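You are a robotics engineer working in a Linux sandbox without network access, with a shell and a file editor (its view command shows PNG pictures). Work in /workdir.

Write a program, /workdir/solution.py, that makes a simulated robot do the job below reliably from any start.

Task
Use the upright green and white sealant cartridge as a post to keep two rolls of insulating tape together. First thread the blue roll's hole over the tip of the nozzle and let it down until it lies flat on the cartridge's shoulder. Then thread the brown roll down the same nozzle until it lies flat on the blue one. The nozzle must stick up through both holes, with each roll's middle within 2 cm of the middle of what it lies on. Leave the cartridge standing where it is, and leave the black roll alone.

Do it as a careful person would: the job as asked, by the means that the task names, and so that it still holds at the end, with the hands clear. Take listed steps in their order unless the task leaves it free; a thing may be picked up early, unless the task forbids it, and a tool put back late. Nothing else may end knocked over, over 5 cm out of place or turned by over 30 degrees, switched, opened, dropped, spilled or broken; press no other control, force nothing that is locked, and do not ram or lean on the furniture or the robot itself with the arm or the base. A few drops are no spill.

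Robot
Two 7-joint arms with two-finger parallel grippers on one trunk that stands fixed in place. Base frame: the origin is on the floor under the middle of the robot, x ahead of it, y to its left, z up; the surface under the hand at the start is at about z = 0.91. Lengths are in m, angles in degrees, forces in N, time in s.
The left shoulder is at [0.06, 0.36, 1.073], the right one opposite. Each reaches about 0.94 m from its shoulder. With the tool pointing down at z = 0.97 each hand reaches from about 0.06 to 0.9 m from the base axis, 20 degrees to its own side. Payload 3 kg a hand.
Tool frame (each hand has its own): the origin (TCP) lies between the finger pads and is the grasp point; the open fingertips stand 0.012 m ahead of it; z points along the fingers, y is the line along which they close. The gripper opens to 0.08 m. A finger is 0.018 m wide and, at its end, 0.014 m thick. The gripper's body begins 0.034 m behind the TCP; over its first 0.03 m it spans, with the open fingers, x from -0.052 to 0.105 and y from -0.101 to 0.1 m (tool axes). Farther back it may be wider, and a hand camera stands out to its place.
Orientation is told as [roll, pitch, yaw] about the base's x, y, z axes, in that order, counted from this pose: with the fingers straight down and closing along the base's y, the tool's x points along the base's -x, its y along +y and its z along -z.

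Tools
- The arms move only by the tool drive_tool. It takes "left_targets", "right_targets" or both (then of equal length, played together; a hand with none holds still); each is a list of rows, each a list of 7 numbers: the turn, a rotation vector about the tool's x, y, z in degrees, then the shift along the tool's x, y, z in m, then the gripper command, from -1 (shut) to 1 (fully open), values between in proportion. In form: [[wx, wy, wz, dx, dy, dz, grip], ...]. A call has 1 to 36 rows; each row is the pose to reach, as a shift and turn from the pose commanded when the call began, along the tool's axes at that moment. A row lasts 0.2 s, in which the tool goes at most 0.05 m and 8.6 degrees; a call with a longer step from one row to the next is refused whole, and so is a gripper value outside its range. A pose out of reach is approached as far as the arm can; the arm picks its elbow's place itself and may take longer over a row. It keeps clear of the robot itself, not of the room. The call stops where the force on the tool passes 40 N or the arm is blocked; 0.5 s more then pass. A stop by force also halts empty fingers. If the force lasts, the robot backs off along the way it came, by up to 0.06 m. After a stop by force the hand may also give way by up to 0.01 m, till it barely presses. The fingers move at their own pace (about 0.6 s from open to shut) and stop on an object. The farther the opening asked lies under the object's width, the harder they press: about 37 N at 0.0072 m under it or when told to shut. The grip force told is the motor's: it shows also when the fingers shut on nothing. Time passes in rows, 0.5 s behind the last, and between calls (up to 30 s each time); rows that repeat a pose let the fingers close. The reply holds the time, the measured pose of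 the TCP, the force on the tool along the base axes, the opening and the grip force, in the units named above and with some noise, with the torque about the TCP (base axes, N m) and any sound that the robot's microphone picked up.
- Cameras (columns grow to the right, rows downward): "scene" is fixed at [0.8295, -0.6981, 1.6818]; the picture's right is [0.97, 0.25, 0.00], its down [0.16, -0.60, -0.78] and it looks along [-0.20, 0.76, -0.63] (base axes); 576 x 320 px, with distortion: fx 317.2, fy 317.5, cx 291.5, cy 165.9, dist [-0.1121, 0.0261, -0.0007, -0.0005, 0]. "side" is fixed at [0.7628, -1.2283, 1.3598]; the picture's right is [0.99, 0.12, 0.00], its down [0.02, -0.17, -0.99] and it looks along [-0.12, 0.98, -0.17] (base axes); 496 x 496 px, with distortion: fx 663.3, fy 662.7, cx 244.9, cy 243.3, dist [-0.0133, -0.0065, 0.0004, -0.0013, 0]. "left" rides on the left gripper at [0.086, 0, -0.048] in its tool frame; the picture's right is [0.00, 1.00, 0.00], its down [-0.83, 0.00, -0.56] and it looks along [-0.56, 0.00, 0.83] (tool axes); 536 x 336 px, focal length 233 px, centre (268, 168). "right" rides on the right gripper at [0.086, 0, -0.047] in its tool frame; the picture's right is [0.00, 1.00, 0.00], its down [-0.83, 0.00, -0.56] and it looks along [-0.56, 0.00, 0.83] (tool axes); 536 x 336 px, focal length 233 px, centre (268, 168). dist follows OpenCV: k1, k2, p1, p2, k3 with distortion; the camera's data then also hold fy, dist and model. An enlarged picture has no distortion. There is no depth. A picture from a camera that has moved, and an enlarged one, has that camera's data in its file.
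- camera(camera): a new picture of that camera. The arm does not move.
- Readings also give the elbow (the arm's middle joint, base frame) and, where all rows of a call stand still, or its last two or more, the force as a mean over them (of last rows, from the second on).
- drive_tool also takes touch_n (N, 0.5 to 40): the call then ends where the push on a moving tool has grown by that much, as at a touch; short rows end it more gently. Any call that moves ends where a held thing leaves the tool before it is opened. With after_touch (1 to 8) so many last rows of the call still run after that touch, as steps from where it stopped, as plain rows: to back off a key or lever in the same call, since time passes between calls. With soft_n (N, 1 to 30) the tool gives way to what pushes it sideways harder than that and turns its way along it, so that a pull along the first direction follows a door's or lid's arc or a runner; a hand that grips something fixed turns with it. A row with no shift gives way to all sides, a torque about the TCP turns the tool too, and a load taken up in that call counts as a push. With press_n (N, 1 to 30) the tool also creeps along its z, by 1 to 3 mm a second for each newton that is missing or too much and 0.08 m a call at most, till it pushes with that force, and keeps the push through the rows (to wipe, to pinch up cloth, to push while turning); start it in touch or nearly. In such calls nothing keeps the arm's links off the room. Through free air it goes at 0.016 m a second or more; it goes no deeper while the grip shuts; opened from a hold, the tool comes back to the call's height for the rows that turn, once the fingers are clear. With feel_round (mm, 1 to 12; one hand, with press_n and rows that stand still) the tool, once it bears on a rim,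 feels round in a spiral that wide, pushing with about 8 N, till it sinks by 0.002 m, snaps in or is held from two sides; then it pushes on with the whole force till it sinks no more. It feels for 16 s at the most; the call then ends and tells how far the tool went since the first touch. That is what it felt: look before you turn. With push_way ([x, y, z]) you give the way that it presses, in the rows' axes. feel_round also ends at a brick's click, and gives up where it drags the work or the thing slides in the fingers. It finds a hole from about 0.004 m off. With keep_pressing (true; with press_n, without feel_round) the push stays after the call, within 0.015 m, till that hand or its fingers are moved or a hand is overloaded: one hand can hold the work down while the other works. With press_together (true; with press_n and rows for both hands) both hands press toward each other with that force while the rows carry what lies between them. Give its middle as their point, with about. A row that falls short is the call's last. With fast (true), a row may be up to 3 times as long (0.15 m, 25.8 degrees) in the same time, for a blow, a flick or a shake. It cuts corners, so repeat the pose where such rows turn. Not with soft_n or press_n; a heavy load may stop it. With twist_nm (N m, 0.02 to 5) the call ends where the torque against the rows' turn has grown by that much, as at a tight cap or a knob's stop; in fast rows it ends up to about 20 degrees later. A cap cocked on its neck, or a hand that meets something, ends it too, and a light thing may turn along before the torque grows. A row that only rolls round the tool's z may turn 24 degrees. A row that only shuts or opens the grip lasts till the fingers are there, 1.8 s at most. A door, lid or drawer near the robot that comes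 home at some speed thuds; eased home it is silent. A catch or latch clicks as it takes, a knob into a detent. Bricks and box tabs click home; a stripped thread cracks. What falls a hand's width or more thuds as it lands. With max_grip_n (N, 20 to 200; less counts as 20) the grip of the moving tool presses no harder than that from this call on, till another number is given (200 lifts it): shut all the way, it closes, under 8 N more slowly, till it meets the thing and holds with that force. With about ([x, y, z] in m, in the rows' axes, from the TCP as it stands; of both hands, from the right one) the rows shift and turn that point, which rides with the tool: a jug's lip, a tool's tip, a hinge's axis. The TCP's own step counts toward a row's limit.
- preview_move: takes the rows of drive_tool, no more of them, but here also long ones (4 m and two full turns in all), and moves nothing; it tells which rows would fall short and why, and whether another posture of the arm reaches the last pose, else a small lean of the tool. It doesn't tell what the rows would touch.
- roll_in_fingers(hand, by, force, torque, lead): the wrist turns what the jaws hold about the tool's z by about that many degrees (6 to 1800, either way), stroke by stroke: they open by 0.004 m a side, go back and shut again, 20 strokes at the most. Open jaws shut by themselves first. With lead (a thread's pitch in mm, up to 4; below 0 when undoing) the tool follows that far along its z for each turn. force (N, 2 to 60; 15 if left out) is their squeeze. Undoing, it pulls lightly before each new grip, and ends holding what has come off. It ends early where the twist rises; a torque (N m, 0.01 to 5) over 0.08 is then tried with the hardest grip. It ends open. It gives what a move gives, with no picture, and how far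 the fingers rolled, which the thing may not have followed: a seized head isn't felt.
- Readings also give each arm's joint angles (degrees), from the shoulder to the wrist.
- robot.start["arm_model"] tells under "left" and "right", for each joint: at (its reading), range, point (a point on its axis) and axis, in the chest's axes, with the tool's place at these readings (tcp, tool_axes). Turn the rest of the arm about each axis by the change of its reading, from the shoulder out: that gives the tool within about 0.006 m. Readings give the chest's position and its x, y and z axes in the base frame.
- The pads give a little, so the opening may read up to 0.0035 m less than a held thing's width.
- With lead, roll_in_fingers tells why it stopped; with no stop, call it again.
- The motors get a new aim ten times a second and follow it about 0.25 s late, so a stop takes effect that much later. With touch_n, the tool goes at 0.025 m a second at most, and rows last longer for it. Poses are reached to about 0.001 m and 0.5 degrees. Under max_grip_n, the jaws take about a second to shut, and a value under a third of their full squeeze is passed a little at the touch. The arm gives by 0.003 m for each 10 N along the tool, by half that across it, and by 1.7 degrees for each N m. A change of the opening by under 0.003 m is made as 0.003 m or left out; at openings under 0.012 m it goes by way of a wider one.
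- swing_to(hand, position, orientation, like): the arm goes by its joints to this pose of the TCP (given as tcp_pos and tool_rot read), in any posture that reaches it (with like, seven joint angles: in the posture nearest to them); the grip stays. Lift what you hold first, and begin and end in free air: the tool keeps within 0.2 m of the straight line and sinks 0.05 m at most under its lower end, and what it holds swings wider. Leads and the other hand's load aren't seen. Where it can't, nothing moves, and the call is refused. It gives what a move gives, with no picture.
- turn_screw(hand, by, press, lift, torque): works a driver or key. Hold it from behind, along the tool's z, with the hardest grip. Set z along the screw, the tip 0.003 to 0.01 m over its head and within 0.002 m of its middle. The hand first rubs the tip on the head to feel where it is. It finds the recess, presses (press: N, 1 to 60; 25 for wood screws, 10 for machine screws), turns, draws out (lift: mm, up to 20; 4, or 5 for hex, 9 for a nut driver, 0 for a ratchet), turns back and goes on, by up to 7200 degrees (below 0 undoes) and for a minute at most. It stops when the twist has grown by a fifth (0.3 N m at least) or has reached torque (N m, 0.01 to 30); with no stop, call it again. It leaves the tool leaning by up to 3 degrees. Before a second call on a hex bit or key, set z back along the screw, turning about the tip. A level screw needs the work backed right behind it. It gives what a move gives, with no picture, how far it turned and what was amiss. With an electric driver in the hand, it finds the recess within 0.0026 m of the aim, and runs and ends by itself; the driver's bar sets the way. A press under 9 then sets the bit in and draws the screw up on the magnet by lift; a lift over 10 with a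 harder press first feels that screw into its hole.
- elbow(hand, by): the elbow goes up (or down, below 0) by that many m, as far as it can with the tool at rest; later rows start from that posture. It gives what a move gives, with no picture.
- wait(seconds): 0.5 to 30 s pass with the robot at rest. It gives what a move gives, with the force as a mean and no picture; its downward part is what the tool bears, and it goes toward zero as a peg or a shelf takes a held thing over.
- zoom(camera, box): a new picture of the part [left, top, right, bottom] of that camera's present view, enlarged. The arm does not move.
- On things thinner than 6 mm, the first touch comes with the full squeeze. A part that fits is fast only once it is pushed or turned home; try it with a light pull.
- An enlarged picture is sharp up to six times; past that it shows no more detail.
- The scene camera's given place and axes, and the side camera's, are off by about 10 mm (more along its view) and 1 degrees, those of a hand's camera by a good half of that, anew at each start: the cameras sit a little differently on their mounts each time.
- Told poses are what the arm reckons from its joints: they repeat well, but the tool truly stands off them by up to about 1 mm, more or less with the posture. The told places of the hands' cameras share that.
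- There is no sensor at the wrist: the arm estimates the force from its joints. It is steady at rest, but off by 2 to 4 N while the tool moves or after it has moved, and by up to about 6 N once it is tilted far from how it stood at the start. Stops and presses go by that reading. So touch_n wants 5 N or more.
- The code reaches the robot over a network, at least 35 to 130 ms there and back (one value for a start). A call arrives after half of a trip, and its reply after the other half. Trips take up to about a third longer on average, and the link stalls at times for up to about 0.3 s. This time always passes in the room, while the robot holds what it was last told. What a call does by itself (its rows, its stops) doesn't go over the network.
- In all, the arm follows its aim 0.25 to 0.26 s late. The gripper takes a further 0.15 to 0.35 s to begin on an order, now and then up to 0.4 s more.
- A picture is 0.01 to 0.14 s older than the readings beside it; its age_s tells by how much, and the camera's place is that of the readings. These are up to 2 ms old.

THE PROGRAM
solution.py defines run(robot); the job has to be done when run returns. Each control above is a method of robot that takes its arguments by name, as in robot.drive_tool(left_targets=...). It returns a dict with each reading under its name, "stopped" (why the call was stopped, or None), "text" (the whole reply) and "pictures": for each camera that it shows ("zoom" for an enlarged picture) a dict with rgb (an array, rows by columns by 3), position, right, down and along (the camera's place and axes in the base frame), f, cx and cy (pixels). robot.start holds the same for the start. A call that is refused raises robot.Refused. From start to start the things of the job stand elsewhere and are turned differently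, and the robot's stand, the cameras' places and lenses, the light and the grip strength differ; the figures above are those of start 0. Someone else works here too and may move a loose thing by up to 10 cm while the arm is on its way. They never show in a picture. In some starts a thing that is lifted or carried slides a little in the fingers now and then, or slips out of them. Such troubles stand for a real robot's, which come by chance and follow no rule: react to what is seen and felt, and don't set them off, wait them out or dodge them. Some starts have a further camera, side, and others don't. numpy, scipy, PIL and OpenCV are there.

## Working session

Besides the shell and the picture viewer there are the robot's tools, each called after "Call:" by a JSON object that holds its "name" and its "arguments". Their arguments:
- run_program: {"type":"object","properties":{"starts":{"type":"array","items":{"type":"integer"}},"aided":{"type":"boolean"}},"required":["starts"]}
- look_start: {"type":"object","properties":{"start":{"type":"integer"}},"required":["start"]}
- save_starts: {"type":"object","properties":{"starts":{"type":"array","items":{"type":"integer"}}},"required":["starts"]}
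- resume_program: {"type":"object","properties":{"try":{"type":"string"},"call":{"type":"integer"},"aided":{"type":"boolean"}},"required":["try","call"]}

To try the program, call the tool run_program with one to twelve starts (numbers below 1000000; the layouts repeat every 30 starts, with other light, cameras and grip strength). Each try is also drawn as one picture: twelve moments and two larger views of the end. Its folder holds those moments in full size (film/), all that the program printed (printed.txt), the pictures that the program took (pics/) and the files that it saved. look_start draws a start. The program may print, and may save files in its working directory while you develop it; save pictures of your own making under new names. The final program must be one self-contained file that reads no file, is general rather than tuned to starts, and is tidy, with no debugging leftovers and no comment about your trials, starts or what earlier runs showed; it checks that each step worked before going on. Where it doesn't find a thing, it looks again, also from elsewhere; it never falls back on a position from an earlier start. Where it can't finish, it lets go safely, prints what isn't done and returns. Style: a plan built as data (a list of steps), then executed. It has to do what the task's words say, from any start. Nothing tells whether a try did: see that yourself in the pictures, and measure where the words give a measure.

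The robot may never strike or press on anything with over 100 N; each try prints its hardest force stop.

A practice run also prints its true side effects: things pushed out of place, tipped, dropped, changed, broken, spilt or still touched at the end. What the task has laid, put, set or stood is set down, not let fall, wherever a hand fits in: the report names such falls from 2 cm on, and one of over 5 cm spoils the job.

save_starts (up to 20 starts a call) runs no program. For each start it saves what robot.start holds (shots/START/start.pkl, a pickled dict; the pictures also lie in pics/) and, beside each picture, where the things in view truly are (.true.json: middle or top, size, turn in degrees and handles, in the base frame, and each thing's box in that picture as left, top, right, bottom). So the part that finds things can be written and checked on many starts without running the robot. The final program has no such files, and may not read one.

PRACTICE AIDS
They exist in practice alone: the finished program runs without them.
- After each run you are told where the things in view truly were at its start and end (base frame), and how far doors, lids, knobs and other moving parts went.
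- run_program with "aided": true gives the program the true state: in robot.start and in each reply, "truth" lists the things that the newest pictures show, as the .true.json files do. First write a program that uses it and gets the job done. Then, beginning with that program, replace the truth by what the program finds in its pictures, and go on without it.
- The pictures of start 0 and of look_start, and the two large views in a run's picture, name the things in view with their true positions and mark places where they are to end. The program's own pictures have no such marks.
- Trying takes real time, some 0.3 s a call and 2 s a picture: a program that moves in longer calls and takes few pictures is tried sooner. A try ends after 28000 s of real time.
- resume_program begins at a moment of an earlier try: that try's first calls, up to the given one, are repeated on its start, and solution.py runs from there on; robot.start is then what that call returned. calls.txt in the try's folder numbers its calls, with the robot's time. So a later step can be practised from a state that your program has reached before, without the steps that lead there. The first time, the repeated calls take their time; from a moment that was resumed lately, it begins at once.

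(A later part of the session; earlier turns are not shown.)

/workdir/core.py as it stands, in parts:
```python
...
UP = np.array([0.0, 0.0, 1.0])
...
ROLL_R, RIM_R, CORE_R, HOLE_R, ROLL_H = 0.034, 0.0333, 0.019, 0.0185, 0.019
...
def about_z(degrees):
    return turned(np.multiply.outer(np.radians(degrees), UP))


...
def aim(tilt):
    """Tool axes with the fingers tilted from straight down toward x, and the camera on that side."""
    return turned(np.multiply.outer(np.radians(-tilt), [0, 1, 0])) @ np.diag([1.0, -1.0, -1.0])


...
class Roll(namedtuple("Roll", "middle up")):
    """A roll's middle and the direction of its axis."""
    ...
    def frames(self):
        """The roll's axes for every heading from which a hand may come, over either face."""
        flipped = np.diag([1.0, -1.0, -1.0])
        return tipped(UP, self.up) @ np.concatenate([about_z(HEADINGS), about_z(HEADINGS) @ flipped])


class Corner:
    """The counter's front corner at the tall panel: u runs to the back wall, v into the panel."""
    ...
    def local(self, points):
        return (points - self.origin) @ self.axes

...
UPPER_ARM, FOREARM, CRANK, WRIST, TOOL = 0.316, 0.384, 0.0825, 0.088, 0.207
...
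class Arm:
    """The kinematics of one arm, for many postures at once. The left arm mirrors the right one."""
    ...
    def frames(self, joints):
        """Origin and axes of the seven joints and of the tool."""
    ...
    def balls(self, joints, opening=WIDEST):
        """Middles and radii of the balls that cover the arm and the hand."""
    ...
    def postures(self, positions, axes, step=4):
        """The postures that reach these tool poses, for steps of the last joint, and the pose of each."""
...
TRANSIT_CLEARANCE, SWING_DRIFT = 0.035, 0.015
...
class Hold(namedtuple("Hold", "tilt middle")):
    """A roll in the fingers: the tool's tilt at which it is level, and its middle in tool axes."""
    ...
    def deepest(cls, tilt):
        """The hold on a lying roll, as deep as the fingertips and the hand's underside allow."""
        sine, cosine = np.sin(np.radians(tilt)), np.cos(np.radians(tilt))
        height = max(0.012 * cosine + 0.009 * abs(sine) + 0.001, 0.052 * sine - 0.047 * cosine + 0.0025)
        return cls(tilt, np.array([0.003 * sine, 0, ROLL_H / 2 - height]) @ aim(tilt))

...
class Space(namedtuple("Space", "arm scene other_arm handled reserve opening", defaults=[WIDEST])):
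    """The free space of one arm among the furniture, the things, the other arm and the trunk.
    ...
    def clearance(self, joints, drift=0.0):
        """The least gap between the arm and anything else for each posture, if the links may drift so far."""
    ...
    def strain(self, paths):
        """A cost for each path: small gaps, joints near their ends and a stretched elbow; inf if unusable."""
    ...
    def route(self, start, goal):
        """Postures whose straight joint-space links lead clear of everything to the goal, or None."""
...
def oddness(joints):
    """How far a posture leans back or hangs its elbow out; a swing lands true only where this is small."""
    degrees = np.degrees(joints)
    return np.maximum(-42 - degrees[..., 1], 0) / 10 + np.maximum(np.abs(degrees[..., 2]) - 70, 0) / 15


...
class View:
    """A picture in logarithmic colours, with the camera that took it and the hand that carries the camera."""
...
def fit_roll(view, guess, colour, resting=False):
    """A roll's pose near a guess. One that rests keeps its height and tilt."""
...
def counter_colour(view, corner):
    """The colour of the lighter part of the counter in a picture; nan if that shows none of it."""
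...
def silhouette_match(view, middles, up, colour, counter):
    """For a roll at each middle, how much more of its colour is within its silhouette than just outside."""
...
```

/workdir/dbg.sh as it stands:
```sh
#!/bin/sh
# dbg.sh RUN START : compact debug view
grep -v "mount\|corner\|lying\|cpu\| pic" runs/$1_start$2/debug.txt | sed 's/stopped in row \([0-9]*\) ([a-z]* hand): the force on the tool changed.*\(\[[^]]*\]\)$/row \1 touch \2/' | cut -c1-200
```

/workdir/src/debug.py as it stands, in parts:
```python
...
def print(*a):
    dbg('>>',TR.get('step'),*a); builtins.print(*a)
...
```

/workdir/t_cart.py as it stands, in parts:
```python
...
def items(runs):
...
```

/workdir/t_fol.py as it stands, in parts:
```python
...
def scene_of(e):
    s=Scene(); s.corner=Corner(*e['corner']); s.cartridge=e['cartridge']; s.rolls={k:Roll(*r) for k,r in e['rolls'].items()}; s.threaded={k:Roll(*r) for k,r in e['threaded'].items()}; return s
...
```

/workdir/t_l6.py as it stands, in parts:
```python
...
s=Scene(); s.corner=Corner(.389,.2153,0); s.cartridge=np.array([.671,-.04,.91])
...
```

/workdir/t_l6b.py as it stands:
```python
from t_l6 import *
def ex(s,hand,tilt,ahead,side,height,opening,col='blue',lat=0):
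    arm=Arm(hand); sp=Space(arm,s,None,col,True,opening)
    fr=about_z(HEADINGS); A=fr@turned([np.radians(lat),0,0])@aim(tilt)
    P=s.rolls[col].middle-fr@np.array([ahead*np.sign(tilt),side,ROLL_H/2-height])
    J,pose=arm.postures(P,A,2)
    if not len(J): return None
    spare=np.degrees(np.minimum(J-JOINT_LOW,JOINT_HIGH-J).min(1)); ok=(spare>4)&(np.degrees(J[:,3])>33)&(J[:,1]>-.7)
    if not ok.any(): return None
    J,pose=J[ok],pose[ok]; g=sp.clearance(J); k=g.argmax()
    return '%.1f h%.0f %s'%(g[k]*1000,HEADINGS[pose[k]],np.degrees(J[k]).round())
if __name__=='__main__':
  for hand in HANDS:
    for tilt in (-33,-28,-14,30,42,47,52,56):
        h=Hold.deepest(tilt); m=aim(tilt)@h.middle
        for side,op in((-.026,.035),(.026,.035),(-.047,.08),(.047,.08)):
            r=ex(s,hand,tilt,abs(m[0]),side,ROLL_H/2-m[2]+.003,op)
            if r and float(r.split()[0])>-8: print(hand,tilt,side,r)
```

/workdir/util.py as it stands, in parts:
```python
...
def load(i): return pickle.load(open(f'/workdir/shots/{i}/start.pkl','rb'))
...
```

View /workdir/runs/023_start66/film.png

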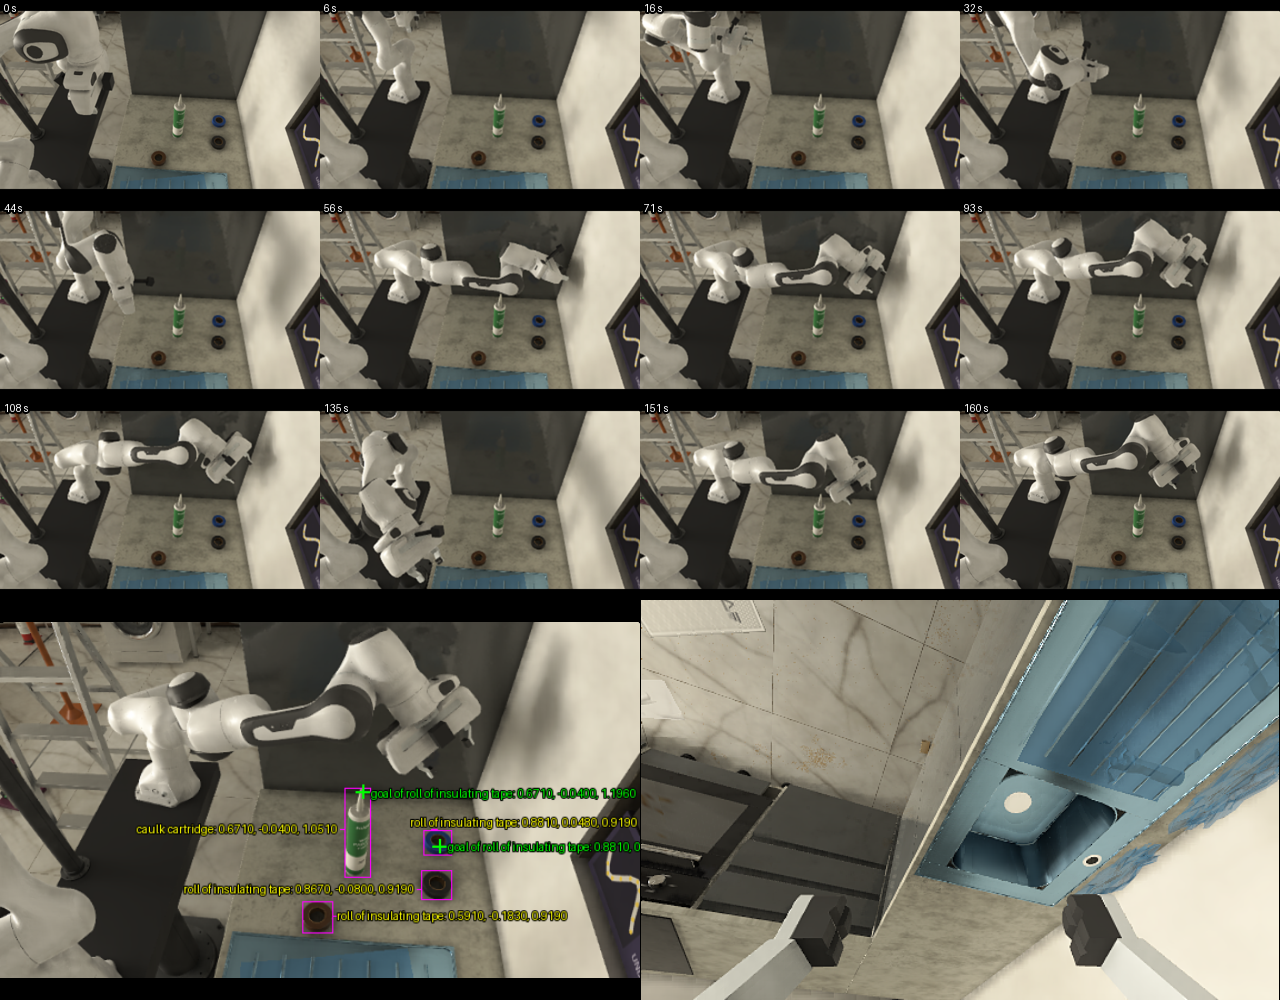

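```bash
cd /workdir && export OMP_NUM_THREADS=1 && cat > t_blk.py <<'E'
from t_l6 import *
s.corner=Corner(.399,.2145,0); A=Arm('left')
for q,st in pickle.load(open('runs/023_start66/touch.pkl','rb')):
    M,r=A.balls(q); u,v,z=s.corner.local(M)[0].T; g=np.hypot(np.maximum(-u,0),np.maximum(-v,0))-r
    print(bool(st),[(int(i),round(g[i]*1000),round(u[i]*1000),round(v[i]*1000),round(z[i]*1000)) for i in np.argsort(g)[:4]])
sp=Space(A,s,None,None,True); J,_=A.postures(np.array([.93,.03,1.13]),about_z(-10)@aim(80),2); print(np.isfinite(sp.strain(J[:,None])).sum(),sp.clearance(J[:1]))
E
python3 t_blk.py; ls shots/6/pics shots/36/pics; python3 - <<'E'
import cv2,glob,numpy as np
ims=[cv2.resize(cv2.imread(f),(804,504)) for f in sorted(glob.glob('/workdir/shots/6/pics/*left.png')+glob.glob('/workdir/shots/0/pics/*side.png')+glob.glob('/workdir/shots/13/pics/*left.png')+glob.glob('/workdir/shots/7/pics/*left.png'))]
cv2.imwrite('/workdir/v/a.png',np.vstack([np.hstack(ims[:2]),np.hstack(ims[2:4])]))
E
```

```text
True [(9, 17, -67, -45, 1077), (8, 26, -77, -46, 1115), (10, 35, -87, -47, 1154), (24, 38, 310, -96, 1320)]
False [(9, 6, -63, -31, 1126), (8, 13, -73, -23, 1164), (10, 21, -84, -14, 1201), (12, 22, -39, -77, 1217)]
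False [(9, -5, -55, -21, 1117), (8, 10, -70, -22, 1154), (10, 24, -85, -23, 1191), (12, 34, -41, -89, 1196)]
False [(12, 3, -38, -55, 1241), (10, 12, -76, 6, 1209), (8, 12, -74, -17, 1176), (11, 14, -78, 28, 1241)]
False [(9, 5, -60, -34, 1089), (8, 6, -65, -25, 1128), (10, 9, -71, -17, 1167), (24, 11, 366, -69, 1287)]
True [(13, 3, -26, -62, 1332), (14, 7, 32, -73, 1330), (12, 15, -72, -34, 1318), (11, 44, -108, 47, 1291)]
False [(9, -5, -56, -16, 1138), (8, 8, -71, -12, 1175), (12, 16, -40, -70, 1226), (10, 21, -85, -7, 1212)]
0 [-0.]
shots/36/pics:
000_left.json
000_left.png
000_left.true.json
000_right.json
000_right.png
000_right.true.json
000_scene.json
000_scene.png
000_scene.true.json
000_side.json
000_side.png
000_side.true.json

shots/6/pics:
000_left.json
000_left.png
000_left.true.json
000_right.json
000_right.png
000_right.true.json
000_scene.json
000_scene.png
000_scene.true.json
000_side.json
000_side.png
000_side.true.json
```

View /workdir/v/a.png

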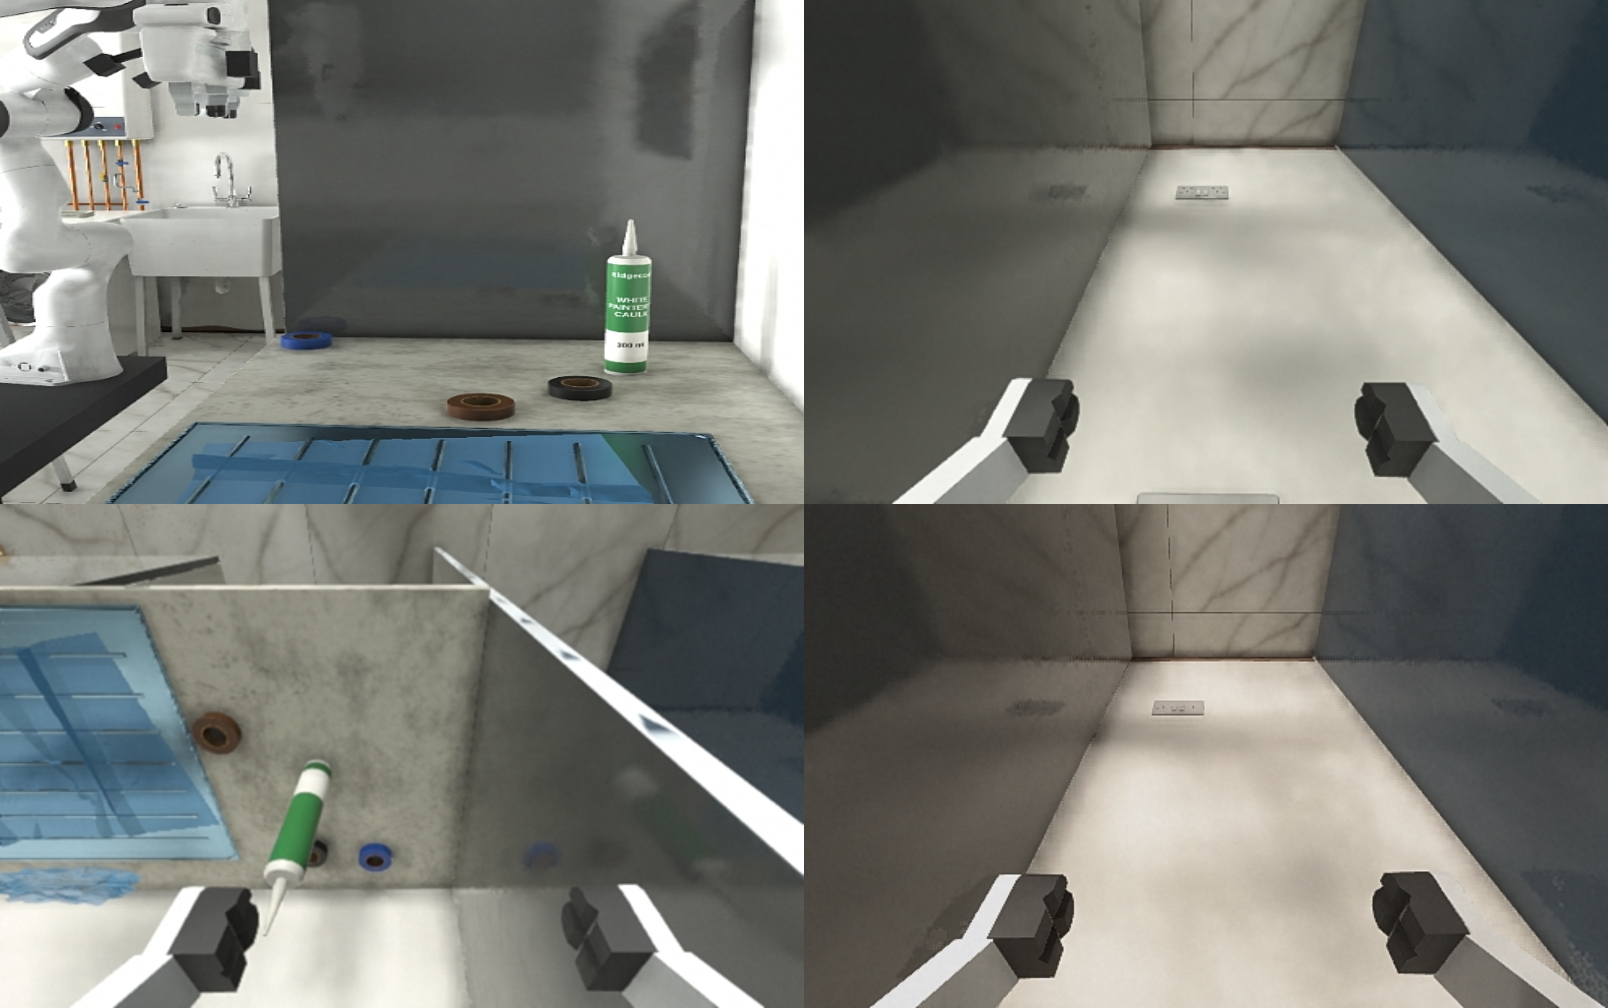

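```bash
cd /workdir && export OMP_NUM_THREADS=1 && cat > t_blk2.py <<'E'
from t_l6b import *
s.corner=Corner(.399,.2145,0); A=Arm('left')
HULL={2:[(0,0,-.1),(0,0,-.066),(CRANK,0,0),(CRANK,.056,0)],3:[(0,0,0),(0,0,.056),(-CRANK,.1,0),(-CRANK,.06,0)]}
def hull_gap(q):
    F=A.frames(q); out=[]
    for i,P in HULL.items():
        W=np.random.default_rng(0).dirichlet([.15]*4,3000)@np.array(P); o,R=F[i]; u,v,_=s.corner.local(o[0]+W@R[0].T).T
        out.append((np.hypot(np.maximum(-u,0),np.maximum(-v,0)).min()-.055)*1000)
    return np.array(out)
if __name__=='__main__':
  for q,st in pickle.load(open('runs/023_start66/touch.pkl','rb')): print(bool(st),hull_gap(q))
  L=pickle.load(open('runs/022_start66/log.pkl','rb'))
  for k,e in enumerate(L):
    if e['camera']=='left' and e['step']=='approach' and e['tool'][0][2]<1.0: print(k,round(e['tool'][0][2]*1000),np.degrees(e['joints']['left']),hull_gap(e['joints']['left']))
  for tilt in (-36,-33,-28,42,47,52,56,60):
        h=Hold.deepest(tilt); m=aim(tilt)@h.middle
        for side in (0,-.026,.026): print(tilt,side,ex(s,'left',tilt,abs(m[0]),side,ROLL_H/2-m[2],.08 if side==0 else .035))
E
python3 t_blk2.py
```

```text
True [26.5 33. ]
False [15.6 12.9]
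False [ 5.8 18.2]
False [20.4 -9. ]
False [13.7  3. ]
True [63.5  3.8]
False [4.8 6.5]
6 985 [ 53.4  77.7 -79.9  58.3 102.5  70.2 -60.8] [49.4 32.6]
7 953 [ 47.7  83.  -80.9  50.  104.6  66.  -52.5] [19.2  4.2]
14 984 [ 53.6  77.6 -79.8  58.6 102.3  70.4 -60.8] [50.5 33.5]
15 953 [ 47.6  82.9 -80.6  50.  104.3  65.5 -52.4] [18.8  3.5]
20 985 [ 58.8  74.3 -77.2  67.3  98.1  65.3 -57.9] [79.5 57.6]
22 984 [ 53.3  77.2 -78.8  58.2 101.6  69.7 -60.9] [49.2 31.5]
26 984 [ 48.2  80.  -79.9  51.   98.7  63.9 -45.5] [22.3  5.8]
30 984 [ 59.9  80.  -85.1  67.8 106.   69.9 -57.1] [84.1 69.1]
31 955 [ 47.8  83.9 -82.7  49.9 105.9  66.6 -52. ] [19.4  5.9]
35 984 [ 60.1  79.8 -84.8  67.7 105.3  69.3 -56.7] [85.2 70.2]
36 954 [ 48.1  83.6 -82.2  50.4 105.4  66.  -51.9] [20.9  7.1]
40 984 [ 60.   79.9 -84.9  67.7 106.   69.5 -57.2] [84.7 69.7]
41 954 [ 47.6  83.9 -82.6  49.7 105.7  66.5 -51.4] [18.4  4.7]
45 984 [ 59.4  79.9 -85.2  67.6 107.   71.5 -60.2] [81.3 66. ]
46 954 [ 47.7  84.2 -83.2  49.8 106.5  66.6 -51.5] [18.8  5.6]
51 956 [ 47.7  81.6 -78.1  50.1 101.6  64.4 -52.7] [20.   2.8]
55 984 [ 60.   79.7 -84.6  67.8 105.4  69.4 -57.2] [84.7 69.4]
56 955 [ 48.   83.5 -82.1  50.3 105.4  66.4 -51.7] [20.5  6.5]
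-36 0 -2.4 h132 [ 49.  92. -92.  53. 122.  69. -57.]
-36 -0.026 -2.4 h125 [ 50.  76. -67.  57. 100.  62. -69.]
-36 0.026 -2.4 h142 [ 47.  85. -78.  51. 105.  58. -49.]
-33 0 3.6 h135 [ 48.  94. -97.  51. 123.  71. -51.]
-33 -0.026 3.6 h120 [ 49.  84. -81.  53. 110.  72. -69.]
-33 0.026 3.0 h148 [ 48.  94. -96.  50. 117.  65. -39.]
-28 0 -9.6 h140 [  45.   94. -100.   44.  118.   72.  -41.]
-28 -0.026 -0.2 h120 [ 46.  89. -91.  47. 114.  78. -63.]
-28 0.026 -7.3 h155 [ 46.  92. -94.  45. 107.  66. -27.]
42 0 -14.8 h-48 [ 50.  79. -68.  58. 108.  56. 113.]
42 -0.026 -8.7 h10 [  41.   60.  -31.   68.   -1.   22. -137.]
42 0.026 -1.6 h-48 [ 53.  74. -63.  63. 103.  52. 111.]
47 0 -9.0 h-40 [ 52.  76. -63.  62. 108.  45. 113.]
47 -0.026 -1.9 h10 [  45.   62.  -36.   71.   -1.   16. -133.]
47 0.026 -2.4 h-45 [ 57.  78. -70.  67. 116.  52. 109.]
52 0 -4.5 h-35 [ 54.  76. -61.  64. 114.  38. 111.]
52 -0.026 -5.1 h10 [  42.   60.  -34.   72.  -22.   12. -115.]
52 0.026 -5.4 h-42 [ 47.  64. -40.  67. 101.  33.  99.]
56 0 -2.9 h-32 [ 52.  71. -53.  64. 114.  30. 105.]
56 -0.026 -2.7 h-25 [ 51.  73. -52.  62. 110.  24. 113.]
56 0.026 -4.7 h-38 [ 44.  61. -32.  66. 103.  24.  95.]
60 0 0.2 h-30 [ 49.  68. -44.  63. 117.  22.  97.]
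60 -0.026 -2.3 h-22 [ 48.  70. -44.  61. 113.  16. 105.]
60 0.026 -1.9 h-35 [ 46.  62. -35.  66. 114.  22.  89.]
```

```bash
cd /workdir && export OMP_NUM_THREADS=1 && cat > t_rt.py <<'E'
from t_fol import *
import time
L=pickle.load(open('runs/022_start36/log.pkl','rb')); e=L[-1]; s=scene_of(e)
s.rolls['blue']=Roll(np.array([.821,-.012,.9195]),UP)
q=e['joints']['left']; sp=Space(Arm('left'),s,Arm('right').balls(e['joints']['right']),None,True)
print(np.degrees(q),sp.clearance(q)*1000,sp.clearance(q,SWING_DRIFT)*1000,oddness(q))
P=np.radians([[turn,-35,0,110,0,100,np.degrees(q[6])] for turn in(-50,-70,-90,-30)]); g=sp.clearance(P); print(g*1000)
goal=P[np.minimum(g,.1).argmax()]
t=time.time(); r=sp.route(q,goal); print(r and np.degrees(r),time.time()-t)
# pic 7 of start 66
L=pickle.load(open('runs/022_start66/log.pkl','rb')); e=L[7]; s=scene_of(e)
v=View(e['picture'],e['tool'],e['mount']); v.cartridge=s.cartridge
f=fit_roll(v,s.rolls['blue'],'blue',True); cc=counter_colour(v,s.corner); print(f,silhouette_match(v,*f.values,'blue',cc),cc)
E
python3 t_rt.py; ./dbg.sh 022 28 | cut -c1-150; ./dbg.sh 022 79 | cut -c1-150
```

```text
[ 53.3  71.3 -86.6  53.2  95.5  74.  -43.9] 35.81911923885091 20.81911923885091 1.1066666666666662
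[ 51.4  97.2 139.3 124.7]
None 2.612792491912842
Fit(values=Roll(middle=array([0.9, 0. , 0.9]), up=array([0., 0., 1.])), share=0.8125) 0.3494840043458276 [5.  4.9 4.8]
     cart 0.84 [-13.   -1.4]
     cart 0.88 [-0.2  7.3]
     cart 0.73 [14.5 11.4]
PLAN l56 cost 25.6 -0>-18 post n=9 foot [  9.  -18.2] lean 9 entry [  84.2   42.   -68.9   97.7   25.3   14.9 -161.5]
   drift [ 39.5   4.4 -15.4  86.   12.9  91.4 -24.7] [-9.6 -0.1 10.1 -0.1 -0.6 -0.   0.7]
     roll blue [3.  1.4 0.5] 0/0
     cart 0.84 [2.5 0.7]
     roll blue [0.9 0.1 0.5] 0/0
     cart 0.76 [ 2.3 -0.2]
     roll blue [0.6 0.2 0.5] 0/0
     cart 0.82 [1.5 0.2]
  grip 0.056 t=22.9 w 66.6 F 27.8 z 929.1 [ 0.8 -1.   0.7] [ 0.8 -1.2  0.9] gap 23.3
     HOLD 0.96 [ 2.5 -0.1 -9. ] 54.2 err [ 0.6 -0.   0.7] 2/1
     HOLD 0.96 [ 2.3 -0.1 -9.1] 53.7 err [1.  0.3 0.7] 0/2
     cart 0.70 [ 0.8 -0.1]
     HOLD 0.93 [ 2.3 -0.1 -9.2] 54.7 err [-1.   0.6  1.2] 8/7
     nozzle 0.93 [0.7 0.5]
     HOLD 1.00 [ 0.6  0.  -8.9] 54.0 err [0.2 0.3 0.9] 0/1
  grip 0.080 t=36.6 w 80.0 F 0.0 z 1146.1 [ 0.4 -1.3  3.1] [ 0.9 -0.6  1.5] gap 17.0
     roll blue [0.7 0.2 2.6] 0/0
     cart 0.81 [4.8 0.6]
ACCEPT? blue [ 1.  -0.3  2.6] tilt 0.2
PLAN l56 cost 28.4 -20>-18 post n=9 foot [  9.  -20.1] lean 17 entry [  85.3   34.4  -55.    96.3   21.1    9.8 -169.6]
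   drift [  85.3   34.4  -55.    96.3   21.1    9.8 -169.6] [-2.  -1.7  2.3  0.4 -6.4 -0.3  4.4]
     roll brown [3.7 0.8 0.5] 0/0
     cart 0.83 [6.1 3.6]
   dls dev approach [  72.    45.3  -38.8   97.7   19.2   -6.5 -164.8] [-0.3 -0.3 -0.2  0.4 -4.6 -0.2  4.2]
     roll brown [1.4 0.2 0.5] 0/0
     cart 0.89 [3.6 2.2]
     roll brown [0.6 0.2 0.5] 0/0
  grip 0.056 t=51.6 w 66.4 F 28.9 z 929.2 [ 0.  -0.4  0.5] [ 0.  -0.6  0.5] gap 22.1
     HOLD 0.93 [ 1.6 -0.1 -8.6] 54.6 err [ 0.7 -0.2  0.3] 1/0
>> carry Setback: the way on is not clear
  grip 0.080 t=56.5 w 80.0 F 0.1 z 929.8 [ 1.4 -0.1  2.7] [ 0.3 -1.5  0.5] gap 21.7
PLAN l56 cost 27.5 -23>-15 post n=9 foot [  9.  -20.1] lean 17 entry [ 106.4   24.7  -70.3  114.9   15.4    3.4 -167.9]
   drift [ 106.4   24.7  -70.3  114.9   15.4    3.4 -167.9] [-0.9 -1.3  0.7  0.5 -6.3 -0.6  4.9]
     roll brown [3.6 0.4 0.5] 0/0
     cart 0.78 [7.8 3.1]
   dls dev approach [  73.2   39.9  -38.   106.    12.5  -10.9 -162.2] [ 0.1 -0.  -0.8  0.2 -4.1 -0.   4. ]
     roll brown [1.2 0.2 0.5] 0/0
     cart 0.85 [4.5 2.3]
     roll brown [0.2 0.1 0.5] 0/0
     cart 0.55 [0.9 7.5]
  grip 0.056 t=69.9 w 66.9 F 27.5 z 929.2 [-0.4 -0.1  0.3] [-0.3 -0.1  0.8] gap 25.9
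   STOP carry 71.2 drive_tool stopped in row 3 (left hand): the held thing left the tool; the commanded pose is now the measured one [ 0.1 -0.5  0.5]
>> carry Setback: the brown roll slipped out of the fingers
  grip 0.080 t=72.6 w 80.0 F 0.0 z 964.7 [ 0.1 -0.5  0.5] [ 0.  -0.6  0.3] gap 45.1
     search brown 0.95 [ 3.7 -0.1  0.5] 0/0
     roll brown [ 3.7 -0.1  0.5] 0/0
     cart 0.80 [7.5 3.1]
PLAN l56 cost 28.0 -20>-15 post n=9 foot [  9.  -20.1] lean 17 entry [ 107.4   27.8  -72.   113.9   16.7    4.8 -165.4]
     roll brown [3.8 0.5 0.5] 0/0
     cart 0.80 [7.7 3.3]
   dls dev approach [  77.1   42.   -42.5  105.5   15.    -9.2 -160.3] [-0.1 -0.1 -0.6  0.3 -4.1 -0.1  3.9]
     roll brown [ 1.5 -0.   0.5] 0/0
     cart 0.90 [4.6 2.3]
     roll brown [0.8 0.1 0.5] 0/0
  grip 0.056 t=86.6 w 66.2 F 27.8 z 929.4 [ 0.9 -0.6  1.7] [ 1.  -0.8  1.7] gap 24.2
     HOLD 0.96 [ 2.   0.2 -9.2] 54.4 err [0.8 0.3 0.7] 2/1
>> carry Setback: the way on is not clear
  grip 0.080 t=91.9 w 80.0 F 0.1 z 930.1 [ 1.1 -0.5  3.3] [0.8 0.5 1.4] gap 24.4
PLAN l56 cost 30.0 -20>-20 post n=9 foot [  9.  -20.1] lean 17 entry [ 110.2   31.5  -74.4  113.3   31.3    5.6 -176.3]
   drift [ 110.2   31.5  -74.4  113.3   31.3    5.6 -176.3] [-0.8 -1.8  0.8  0.6 -6.5 -0.7  4.8]
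     roll brown [4.2 0.1 0.5] 0/0
     cart 0.77 [8.  3.2]
   dls dev approach [  76.9   42.1  -40.   104.3   27.8   -9.2 -172.2] [-0.1 -0.2 -0.7  0.6 -5.1 -0.2  4.8]
     roll brown [ 1.9 -0.3  0.5] 0/0
     cart 0.90 [4.4 2.2]
     roll brown [ 0.7 -0.2  0.5] 0/0
  grip 0.056 t=105.3 w 66.2 F 28.2 z 929.3 [ 0.9 -1.   0.8] [ 0.5 -0.4  0.7] gap 25.3
   STOP carry 106.6 drive_tool stopped in row 3 (left hand): the held thing left the tool; the commanded pose is now the measured one [ 0.1 -1.2 -0.1]
>> carry Setback: the brown roll slipped out of the fingers
  grip 0.080 t=108.0 w 80.0 F 0.1 z 964.4 [ 0.1 -1.2 -0.1] [ 0.1 -0.9 -0.2] gap 44.3
     search brown 0.94 [4.  0.6 0.5] 0/0
     roll brown [4.  0.6 0.5] 0/0
     cart 0.79 [7.1 2.9]
PLAN l56 cost 29.7 -20>-20 post n=9 foot [  9.  -20.1] lean 17 entry [ 108.8   30.7  -73.4  113.1   29.5    5.9 -175.5]
   drift [ 108.8   30.7  -73.4  113.1   29.5    5.9 -175.5] [-0.7 -1.7  0.7  0.4 -6.8 -0.3  5.3]
     roll brown [3.9 0.5 0.5] 0/0
     cart 0.80 [7.1 2.6]
   dls dev approach [  76.5   41.8  -40.   104.8   26.1   -9.4 -171.1] [-0.1 -0.2 -0.7  0.5 -4.9 -0.1  4.6]
     roll brown [1.6 0.6 0.5] 0/0
     cart 0.90 [4.1 2.2]
     roll brown [0.7 0.6 0.5] 0/0
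  grip 0.056 t=121.7 w 66.4 F 28.3 z 929.0 [ 1.2 -1.   1.4] [ 1.5 -0.8  1.3] gap 26.5
     HOLD 0.90 [ 2.4  0.  -8.7] 54.1 err [0.5 0.2 1.2] 2/1
>> carry Setback: the way on is not clear
  grip 0.080 t=126.9 w 80.0 F 0.0 z 929.8 [ 1.3 -1.6  3.4] [1.3 0.  0.4] gap 26.4
PLAN l56 cost 30.0 -20>-20 post n=9 foot [  9.  -20.1] lean 17 entry [  81.8   39.5  -45.5  104.5   32.5   -5.  -177.4]
   drift [  81.8   39.5  -45.5  104.5   32.5   -5.  -177.4] [-1.2 -0.8  0.7  0.7 -6.1 -0.5  4.9]
     roll brown [2.5 0.4 0.5] 0/0
     cart 0.59 [7.1 3.6]
     roll brown [1.1 0.4 0.5] 0/0
     cart 0.95 [2.7 1.8]
     roll brown [0.6 0.4 0.5] 0/0
  grip 0.056 t=139.4 w 66.4 F 28.4 z 928.5 [-0.3  0.6  1.7] [0.2 1.3 1.7] gap 25.0
     HOLD 0.96 [ 2.1 -0.  -8.4] 54.3 err [0.5 0.2 1.3] 2/0
>> carry Setback: the way on is not clear
  grip 0.080 t=144.7 w 80.0 F 0.0 z 929.4 [-0.8 -0.7  2.9] [ 0.4 -0.4  0.6] gap 25.4
   dls dev carry [  99.7   29.   -63.5  114.3   18.2    1.8 -166.4] [ 0.8  1.  -0.5 -0.4  5.3  0.4 -4.2]
PLAN l56 cost 30.2 -20>-12 post n=9 foot [  9.  -20.1] lean 22 entry [  80.6   31.2  -49.9   96.9    8.6    8.1 -160.7]
     roll brown [3.1 0.  0.5] 0/0
     cart 0.89 [5.2 2.6]
   dls dev approach [  70.5   44.4  -39.1   98.6    6.2   -7.2 -153.9] [-0.3 -0.2 -0.3  0.1 -4.1 -0.   3.8]
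     roll brown [ 1.1 -0.2  0.5] 0/0
     cart 0.88 [3.6 2. ]
     roll brown [ 0.1 -0.4  0.5] 0/0
  grip 0.056 t=158.3 w 66.2 F 27.3 z 929.6 [1.5 0.8 1.3] [1.4 0.7 1.4] gap 25.0
     HOLD 0.96 [ 2.1  0.  -9.1] 54.3 err [0.7 0.6 1.5] 2/0
>> carry Setback: the way on is not clear
  grip 0.080 t=163.2 w 80.0 F 0.0 z 930.3 [-1.  -0.3  3.6] [ 0.6 -0.7  0.2] gap 25.2
PLAN l56 cost 31.1 -20>-7 post n=9 foot [  9.  -20.1] lean 17 entry [  99.    18.9  -65.8  113.8  -24.8    4.6 -132.8]
     roll brown [4.6 0.4 0.5] 0/0
     cart 0.79 [7.7 3. ]
     roll brown [2.3 0.1 0.5] 0/0
     cart 0.90 [4.5 2.2]
     roll brown [1.5 0.  0.5] 0/0
  grip 0.056 t=176.9 w 66.4 F 28.0 z 929.1 [ 0.9 -0.2  0.7] [ 0.9 -0.2  0.8] gap 23.6
     HOLD 0.93 [ 1.5 -0.1 -8.7] 55.1 err [0.1 0.5 0.7] 1/0
   dls dev carry [  39.1   50.1  -26.9   85.4  -28.3   -7.  -129.2] [ 0.6  0.1 -0.   0.6  5.  -0.3 -4.6]
     HOLD 0.97 [  1.2  -0.  -13.6] 55.7 err [ 0.2 -0.1  1.1] 0/2
     cart 0.72 [ 0.7 -0.2]
   dls dev thread [  44.5   36.9  -34.9   80.2  -24.    -4.2 -135.4] [-1.1 -0.3  0.9 -0.6 -4.5  0.4  3.9]
     HOLD 1.00 [  1.5   0.  -13.6] 57.1 err [-0.3  0.2  1.5] 16/15
     nozzle 1.00 [0.7 0.8]
     HOLD 0.99 [  1.5   0.1 -13.6] 56.5 err [0.1 0.5 0.7] 1/0
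  grip 0.080 t=189.9 w 80.0 F 0.1 z 1169.3 [0.3 0.  3. ] [-0.2 -0.3  1.6] gap 23.0
     roll brown [1.1 0.5 1.9] 1/1
     cart 0.80 [5.2 1.2]
ACCEPT? brown [-1.6  0.7  1.9] tilt 0.5
>> inspect Done: both rolls lie on the cartridge, with the nozzle through their holes.
     cart 0.74 [-1.2 -5.8]
     cart 0.61 [-1.2 -0.5]
     cart 0.85 [ 3.3 -7.7]
PLAN r-33 cost 57.5 -75>-75 RELAY [73.8  8.9 92. ] n=7 foot [0.  3.5] lean 0 entry [ 45.   79.3 -94.5  33.5 121.4 101.7 -87.1]
   drift [ 45.   79.3 -94.5  33.5 121.4 101.7 -87.1] [ 0.4 -2.7  7.8  0.3 -8.2 -2.  -1.1]
     roll blue [ 1.4 -1.3  0.5] 0/0
     roll blue [0.3 0.3 0.5] 0/0
     search blue 0.81 [ 1.3 -0.5  0.5] 0/0
     roll blue [ 1.3 -0.5  0.5] 0/0
     cart 0.82 [-1.3 -0.6]
   dls dev approach [ 51.   84.  -81.   39.3 112.2  90.8 -93.1] [ 0.3  2.  -5.1  0.3  5.2  1.6  0.5]
  grip 0.056 t=49.8 w 66.6 F 40.1 z 926.1 [ 0.9 -0.8  0.3] [ 0.6 -0.8  0.2] gap 3.3
     HOLD 0.48 [ 0.1 -0.6 -6.9] -33.8 err [ 0.6 -1.5 -0.1] 1/0
     HOLD 0.46 [-0.9 -0.4 -6.5] -32.5 err [-0.2 -0.6 -0.1] 1/1
  grip 0.080 t=56.4 w 79.9 F 0.0 z 926.4 [-1.   0.8  1.5] [-0.8  0.3  0.6] gap 4.6
     search blue 0.00 [-2.9 12.9 25. ] 90/0
     roll blue unseen
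>> inspect Setback: the blue roll is not where it was laid
     search blue 0.00 [-3.2 13.1 25. ] 90/0
     roll blue unseen
     search blue 0.93 [-1.1 -5.2  0.5] 0/0
     roll blue [-1.1 -5.2  0.5] 0/0
PLAN r56 cost 28.2 110>125 post n=9 foot [  9.  -18.2] lean 0 entry [20.4 56.8 -4.4 45.1 59.9 85.7 78.7]
   drift [ 17.9  53.4 -43.1  20.3  78.7  78.4 -10.7] [ 1.8 -5.5  9.1  8.7 -9.6 -3.  -2.9]
     roll blue [ 1.3 -0.8  0.5] 0/0
     roll blue [ 1.  -0.6  0.5] 0/0
     roll blue [ 0.7 -0.6  0.5] 0/0
     cart 0.83 [-1.3 -0.7]
  grip 0.056 t=106.6 w 65.9 F 39.8 z 929.5 [0.2 2.1 1.2] [0.1 2.  1.6] gap 8.3
     HOLD 0.97 [  3.2   0.1 -10.8] 55.9 err [ 0.4 -0.2 -0.8] 0/0
     HOLD 0.94 [  3.    0.1 -13.5] 56.5 err [-0.4 -0.8 -1.1] 1/0
     cart 0.63 [-0.2 -2. ]
     HOLD 0.93 [  3.    0.1 -13.6] 56.8 err [ 0.9 -0.6 -0.8] 0/0
     nozzle 1.00 [ 0.8 -0.8]
     HOLD 0.96 [  3.    0.1 -13.5] 57.1 err [-0.  -0.7 -1.3] 0/0
  grip 0.080 t=122.3 w 79.9 F 0.1 z 1149.8 [ 0.2  1.3 -0.3] [0.2 1.1 0.1] gap 20.5
     roll blue [ 0.6  0.6 -1.1] 1/0
     cart 0.57 [-0.9 -0.2]
ACCEPT? blue [-0.2  1.3 -1.1] tilt 0.8
PLAN l52 cost 11.8 35>28 post n=9 foot [  9. -20.] lean 0 entry [ 16.9  12.3  56.2 102.2 -58.3  94.  -62.4]
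     roll brown [-2.5  2.8  0.5] 0/0
     cart 0.70 [-1.5  1.3]
     roll brown [-0.8  0.6  0.5] 0/0
     cart 0.65 [-1.1 -0.8]
     roll brown [-0.2 -0.1  0.5] 0/0
     cart 0.82 [-1.6 -0.8]
  grip 0.056 t=158.6 w 66.4 F 40.2 z 924.8 [ 2.6 -0.5  2.8] [ 2.3 -0.9  1.8] gap 22.2
     HOLD 0.92 [ 2.4 -0.3 -5.3] 51.8 err [ 0.5  0.2 -0.2] 0/0
     HOLD 0.88 [ 2.3 -0.3 -5.3] 51.5 err [ 0.3 -0.6  0.3] 0/1
     cart 0.70 [-0.4 -1.3]
   STOP thread 162.9 drive_tool stopped in row 6 (left hand): the held thing left the tool; the commanded pose is now the measured one [ 1.1 -1.1  0.1
>> thread Setback: the brown roll slipped out of the fingers
  grip 0.080 t=164.4 w 79.9 F 0.1 z 1077.6 [ 1.1 -1.1  0.1] [ 1.4 -0.8  1.1] gap 48.4
     search brown 0.95 [-2.4  4.7  0.5] 0/0
     roll brown [-2.4  4.7  0.5] 0/0
     cart 0.82 [-1.1  3.9]
PLAN l52 cost 10.4 30>30 post n=9 foot [  9. -20.] lean 0 entry [ 32.7  14.8  41.3  97.1 -59.4  91.1 -65.9]
     roll brown [-2.4  2.9  0.5] 0/0
     cart 0.77 [-1.1  1.7]
     roll brown [-0.2  0.7  0.5] 0/0
     cart 0.72 [-0.2 -0.3]
     roll brown [ 0.3 -0.5  0.5] 0/0
     cart 0.75 [-0.7 -1.2]
  grip 0.056 t=186.2 w 66.6 F 40.0 z 925.9 [ 1.9 -1.5  0.1] [ 1.8 -1.5  0. ] gap 23.4
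     HOLD 0.87 [ 1.7 -0.2 -5.9] 51.3 err [0.3 0.3 0.8] 1/0
     HOLD 0.93 [ 1.5 -0.2 -5.8] 51.1 err [-0.2 -0.   0.5] 0/1
     cart 0.64 [ 0.1 -0.9]
     HOLD 0.87 [ 1.5 -0.2 -5.8] 51.9 err [0.2 0.2 0.7] 1/2
     nozzle 0.92 [-0.7  1.1]
     HOLD 0.93 [ 1.5 -0.2 -5.9] 51.8 err [-0.5  0.2  0.3] 0/0
  grip 0.080 t=199.4 w 79.7 F 0.1 z 1161.1 [ 0.4 -2.   1.7] [ 0.8 -1.5  1.6] gap 17.8
     roll brown [-0.6  1.  -0.7] 1/0
     cart 0.82 [-1.5  3.2]
ACCEPT? brown [-0.9  0.9 -0.7] tilt 1.2
>> inspect Done: both rolls lie on the cartridge, with the nozzle through their holes.
```

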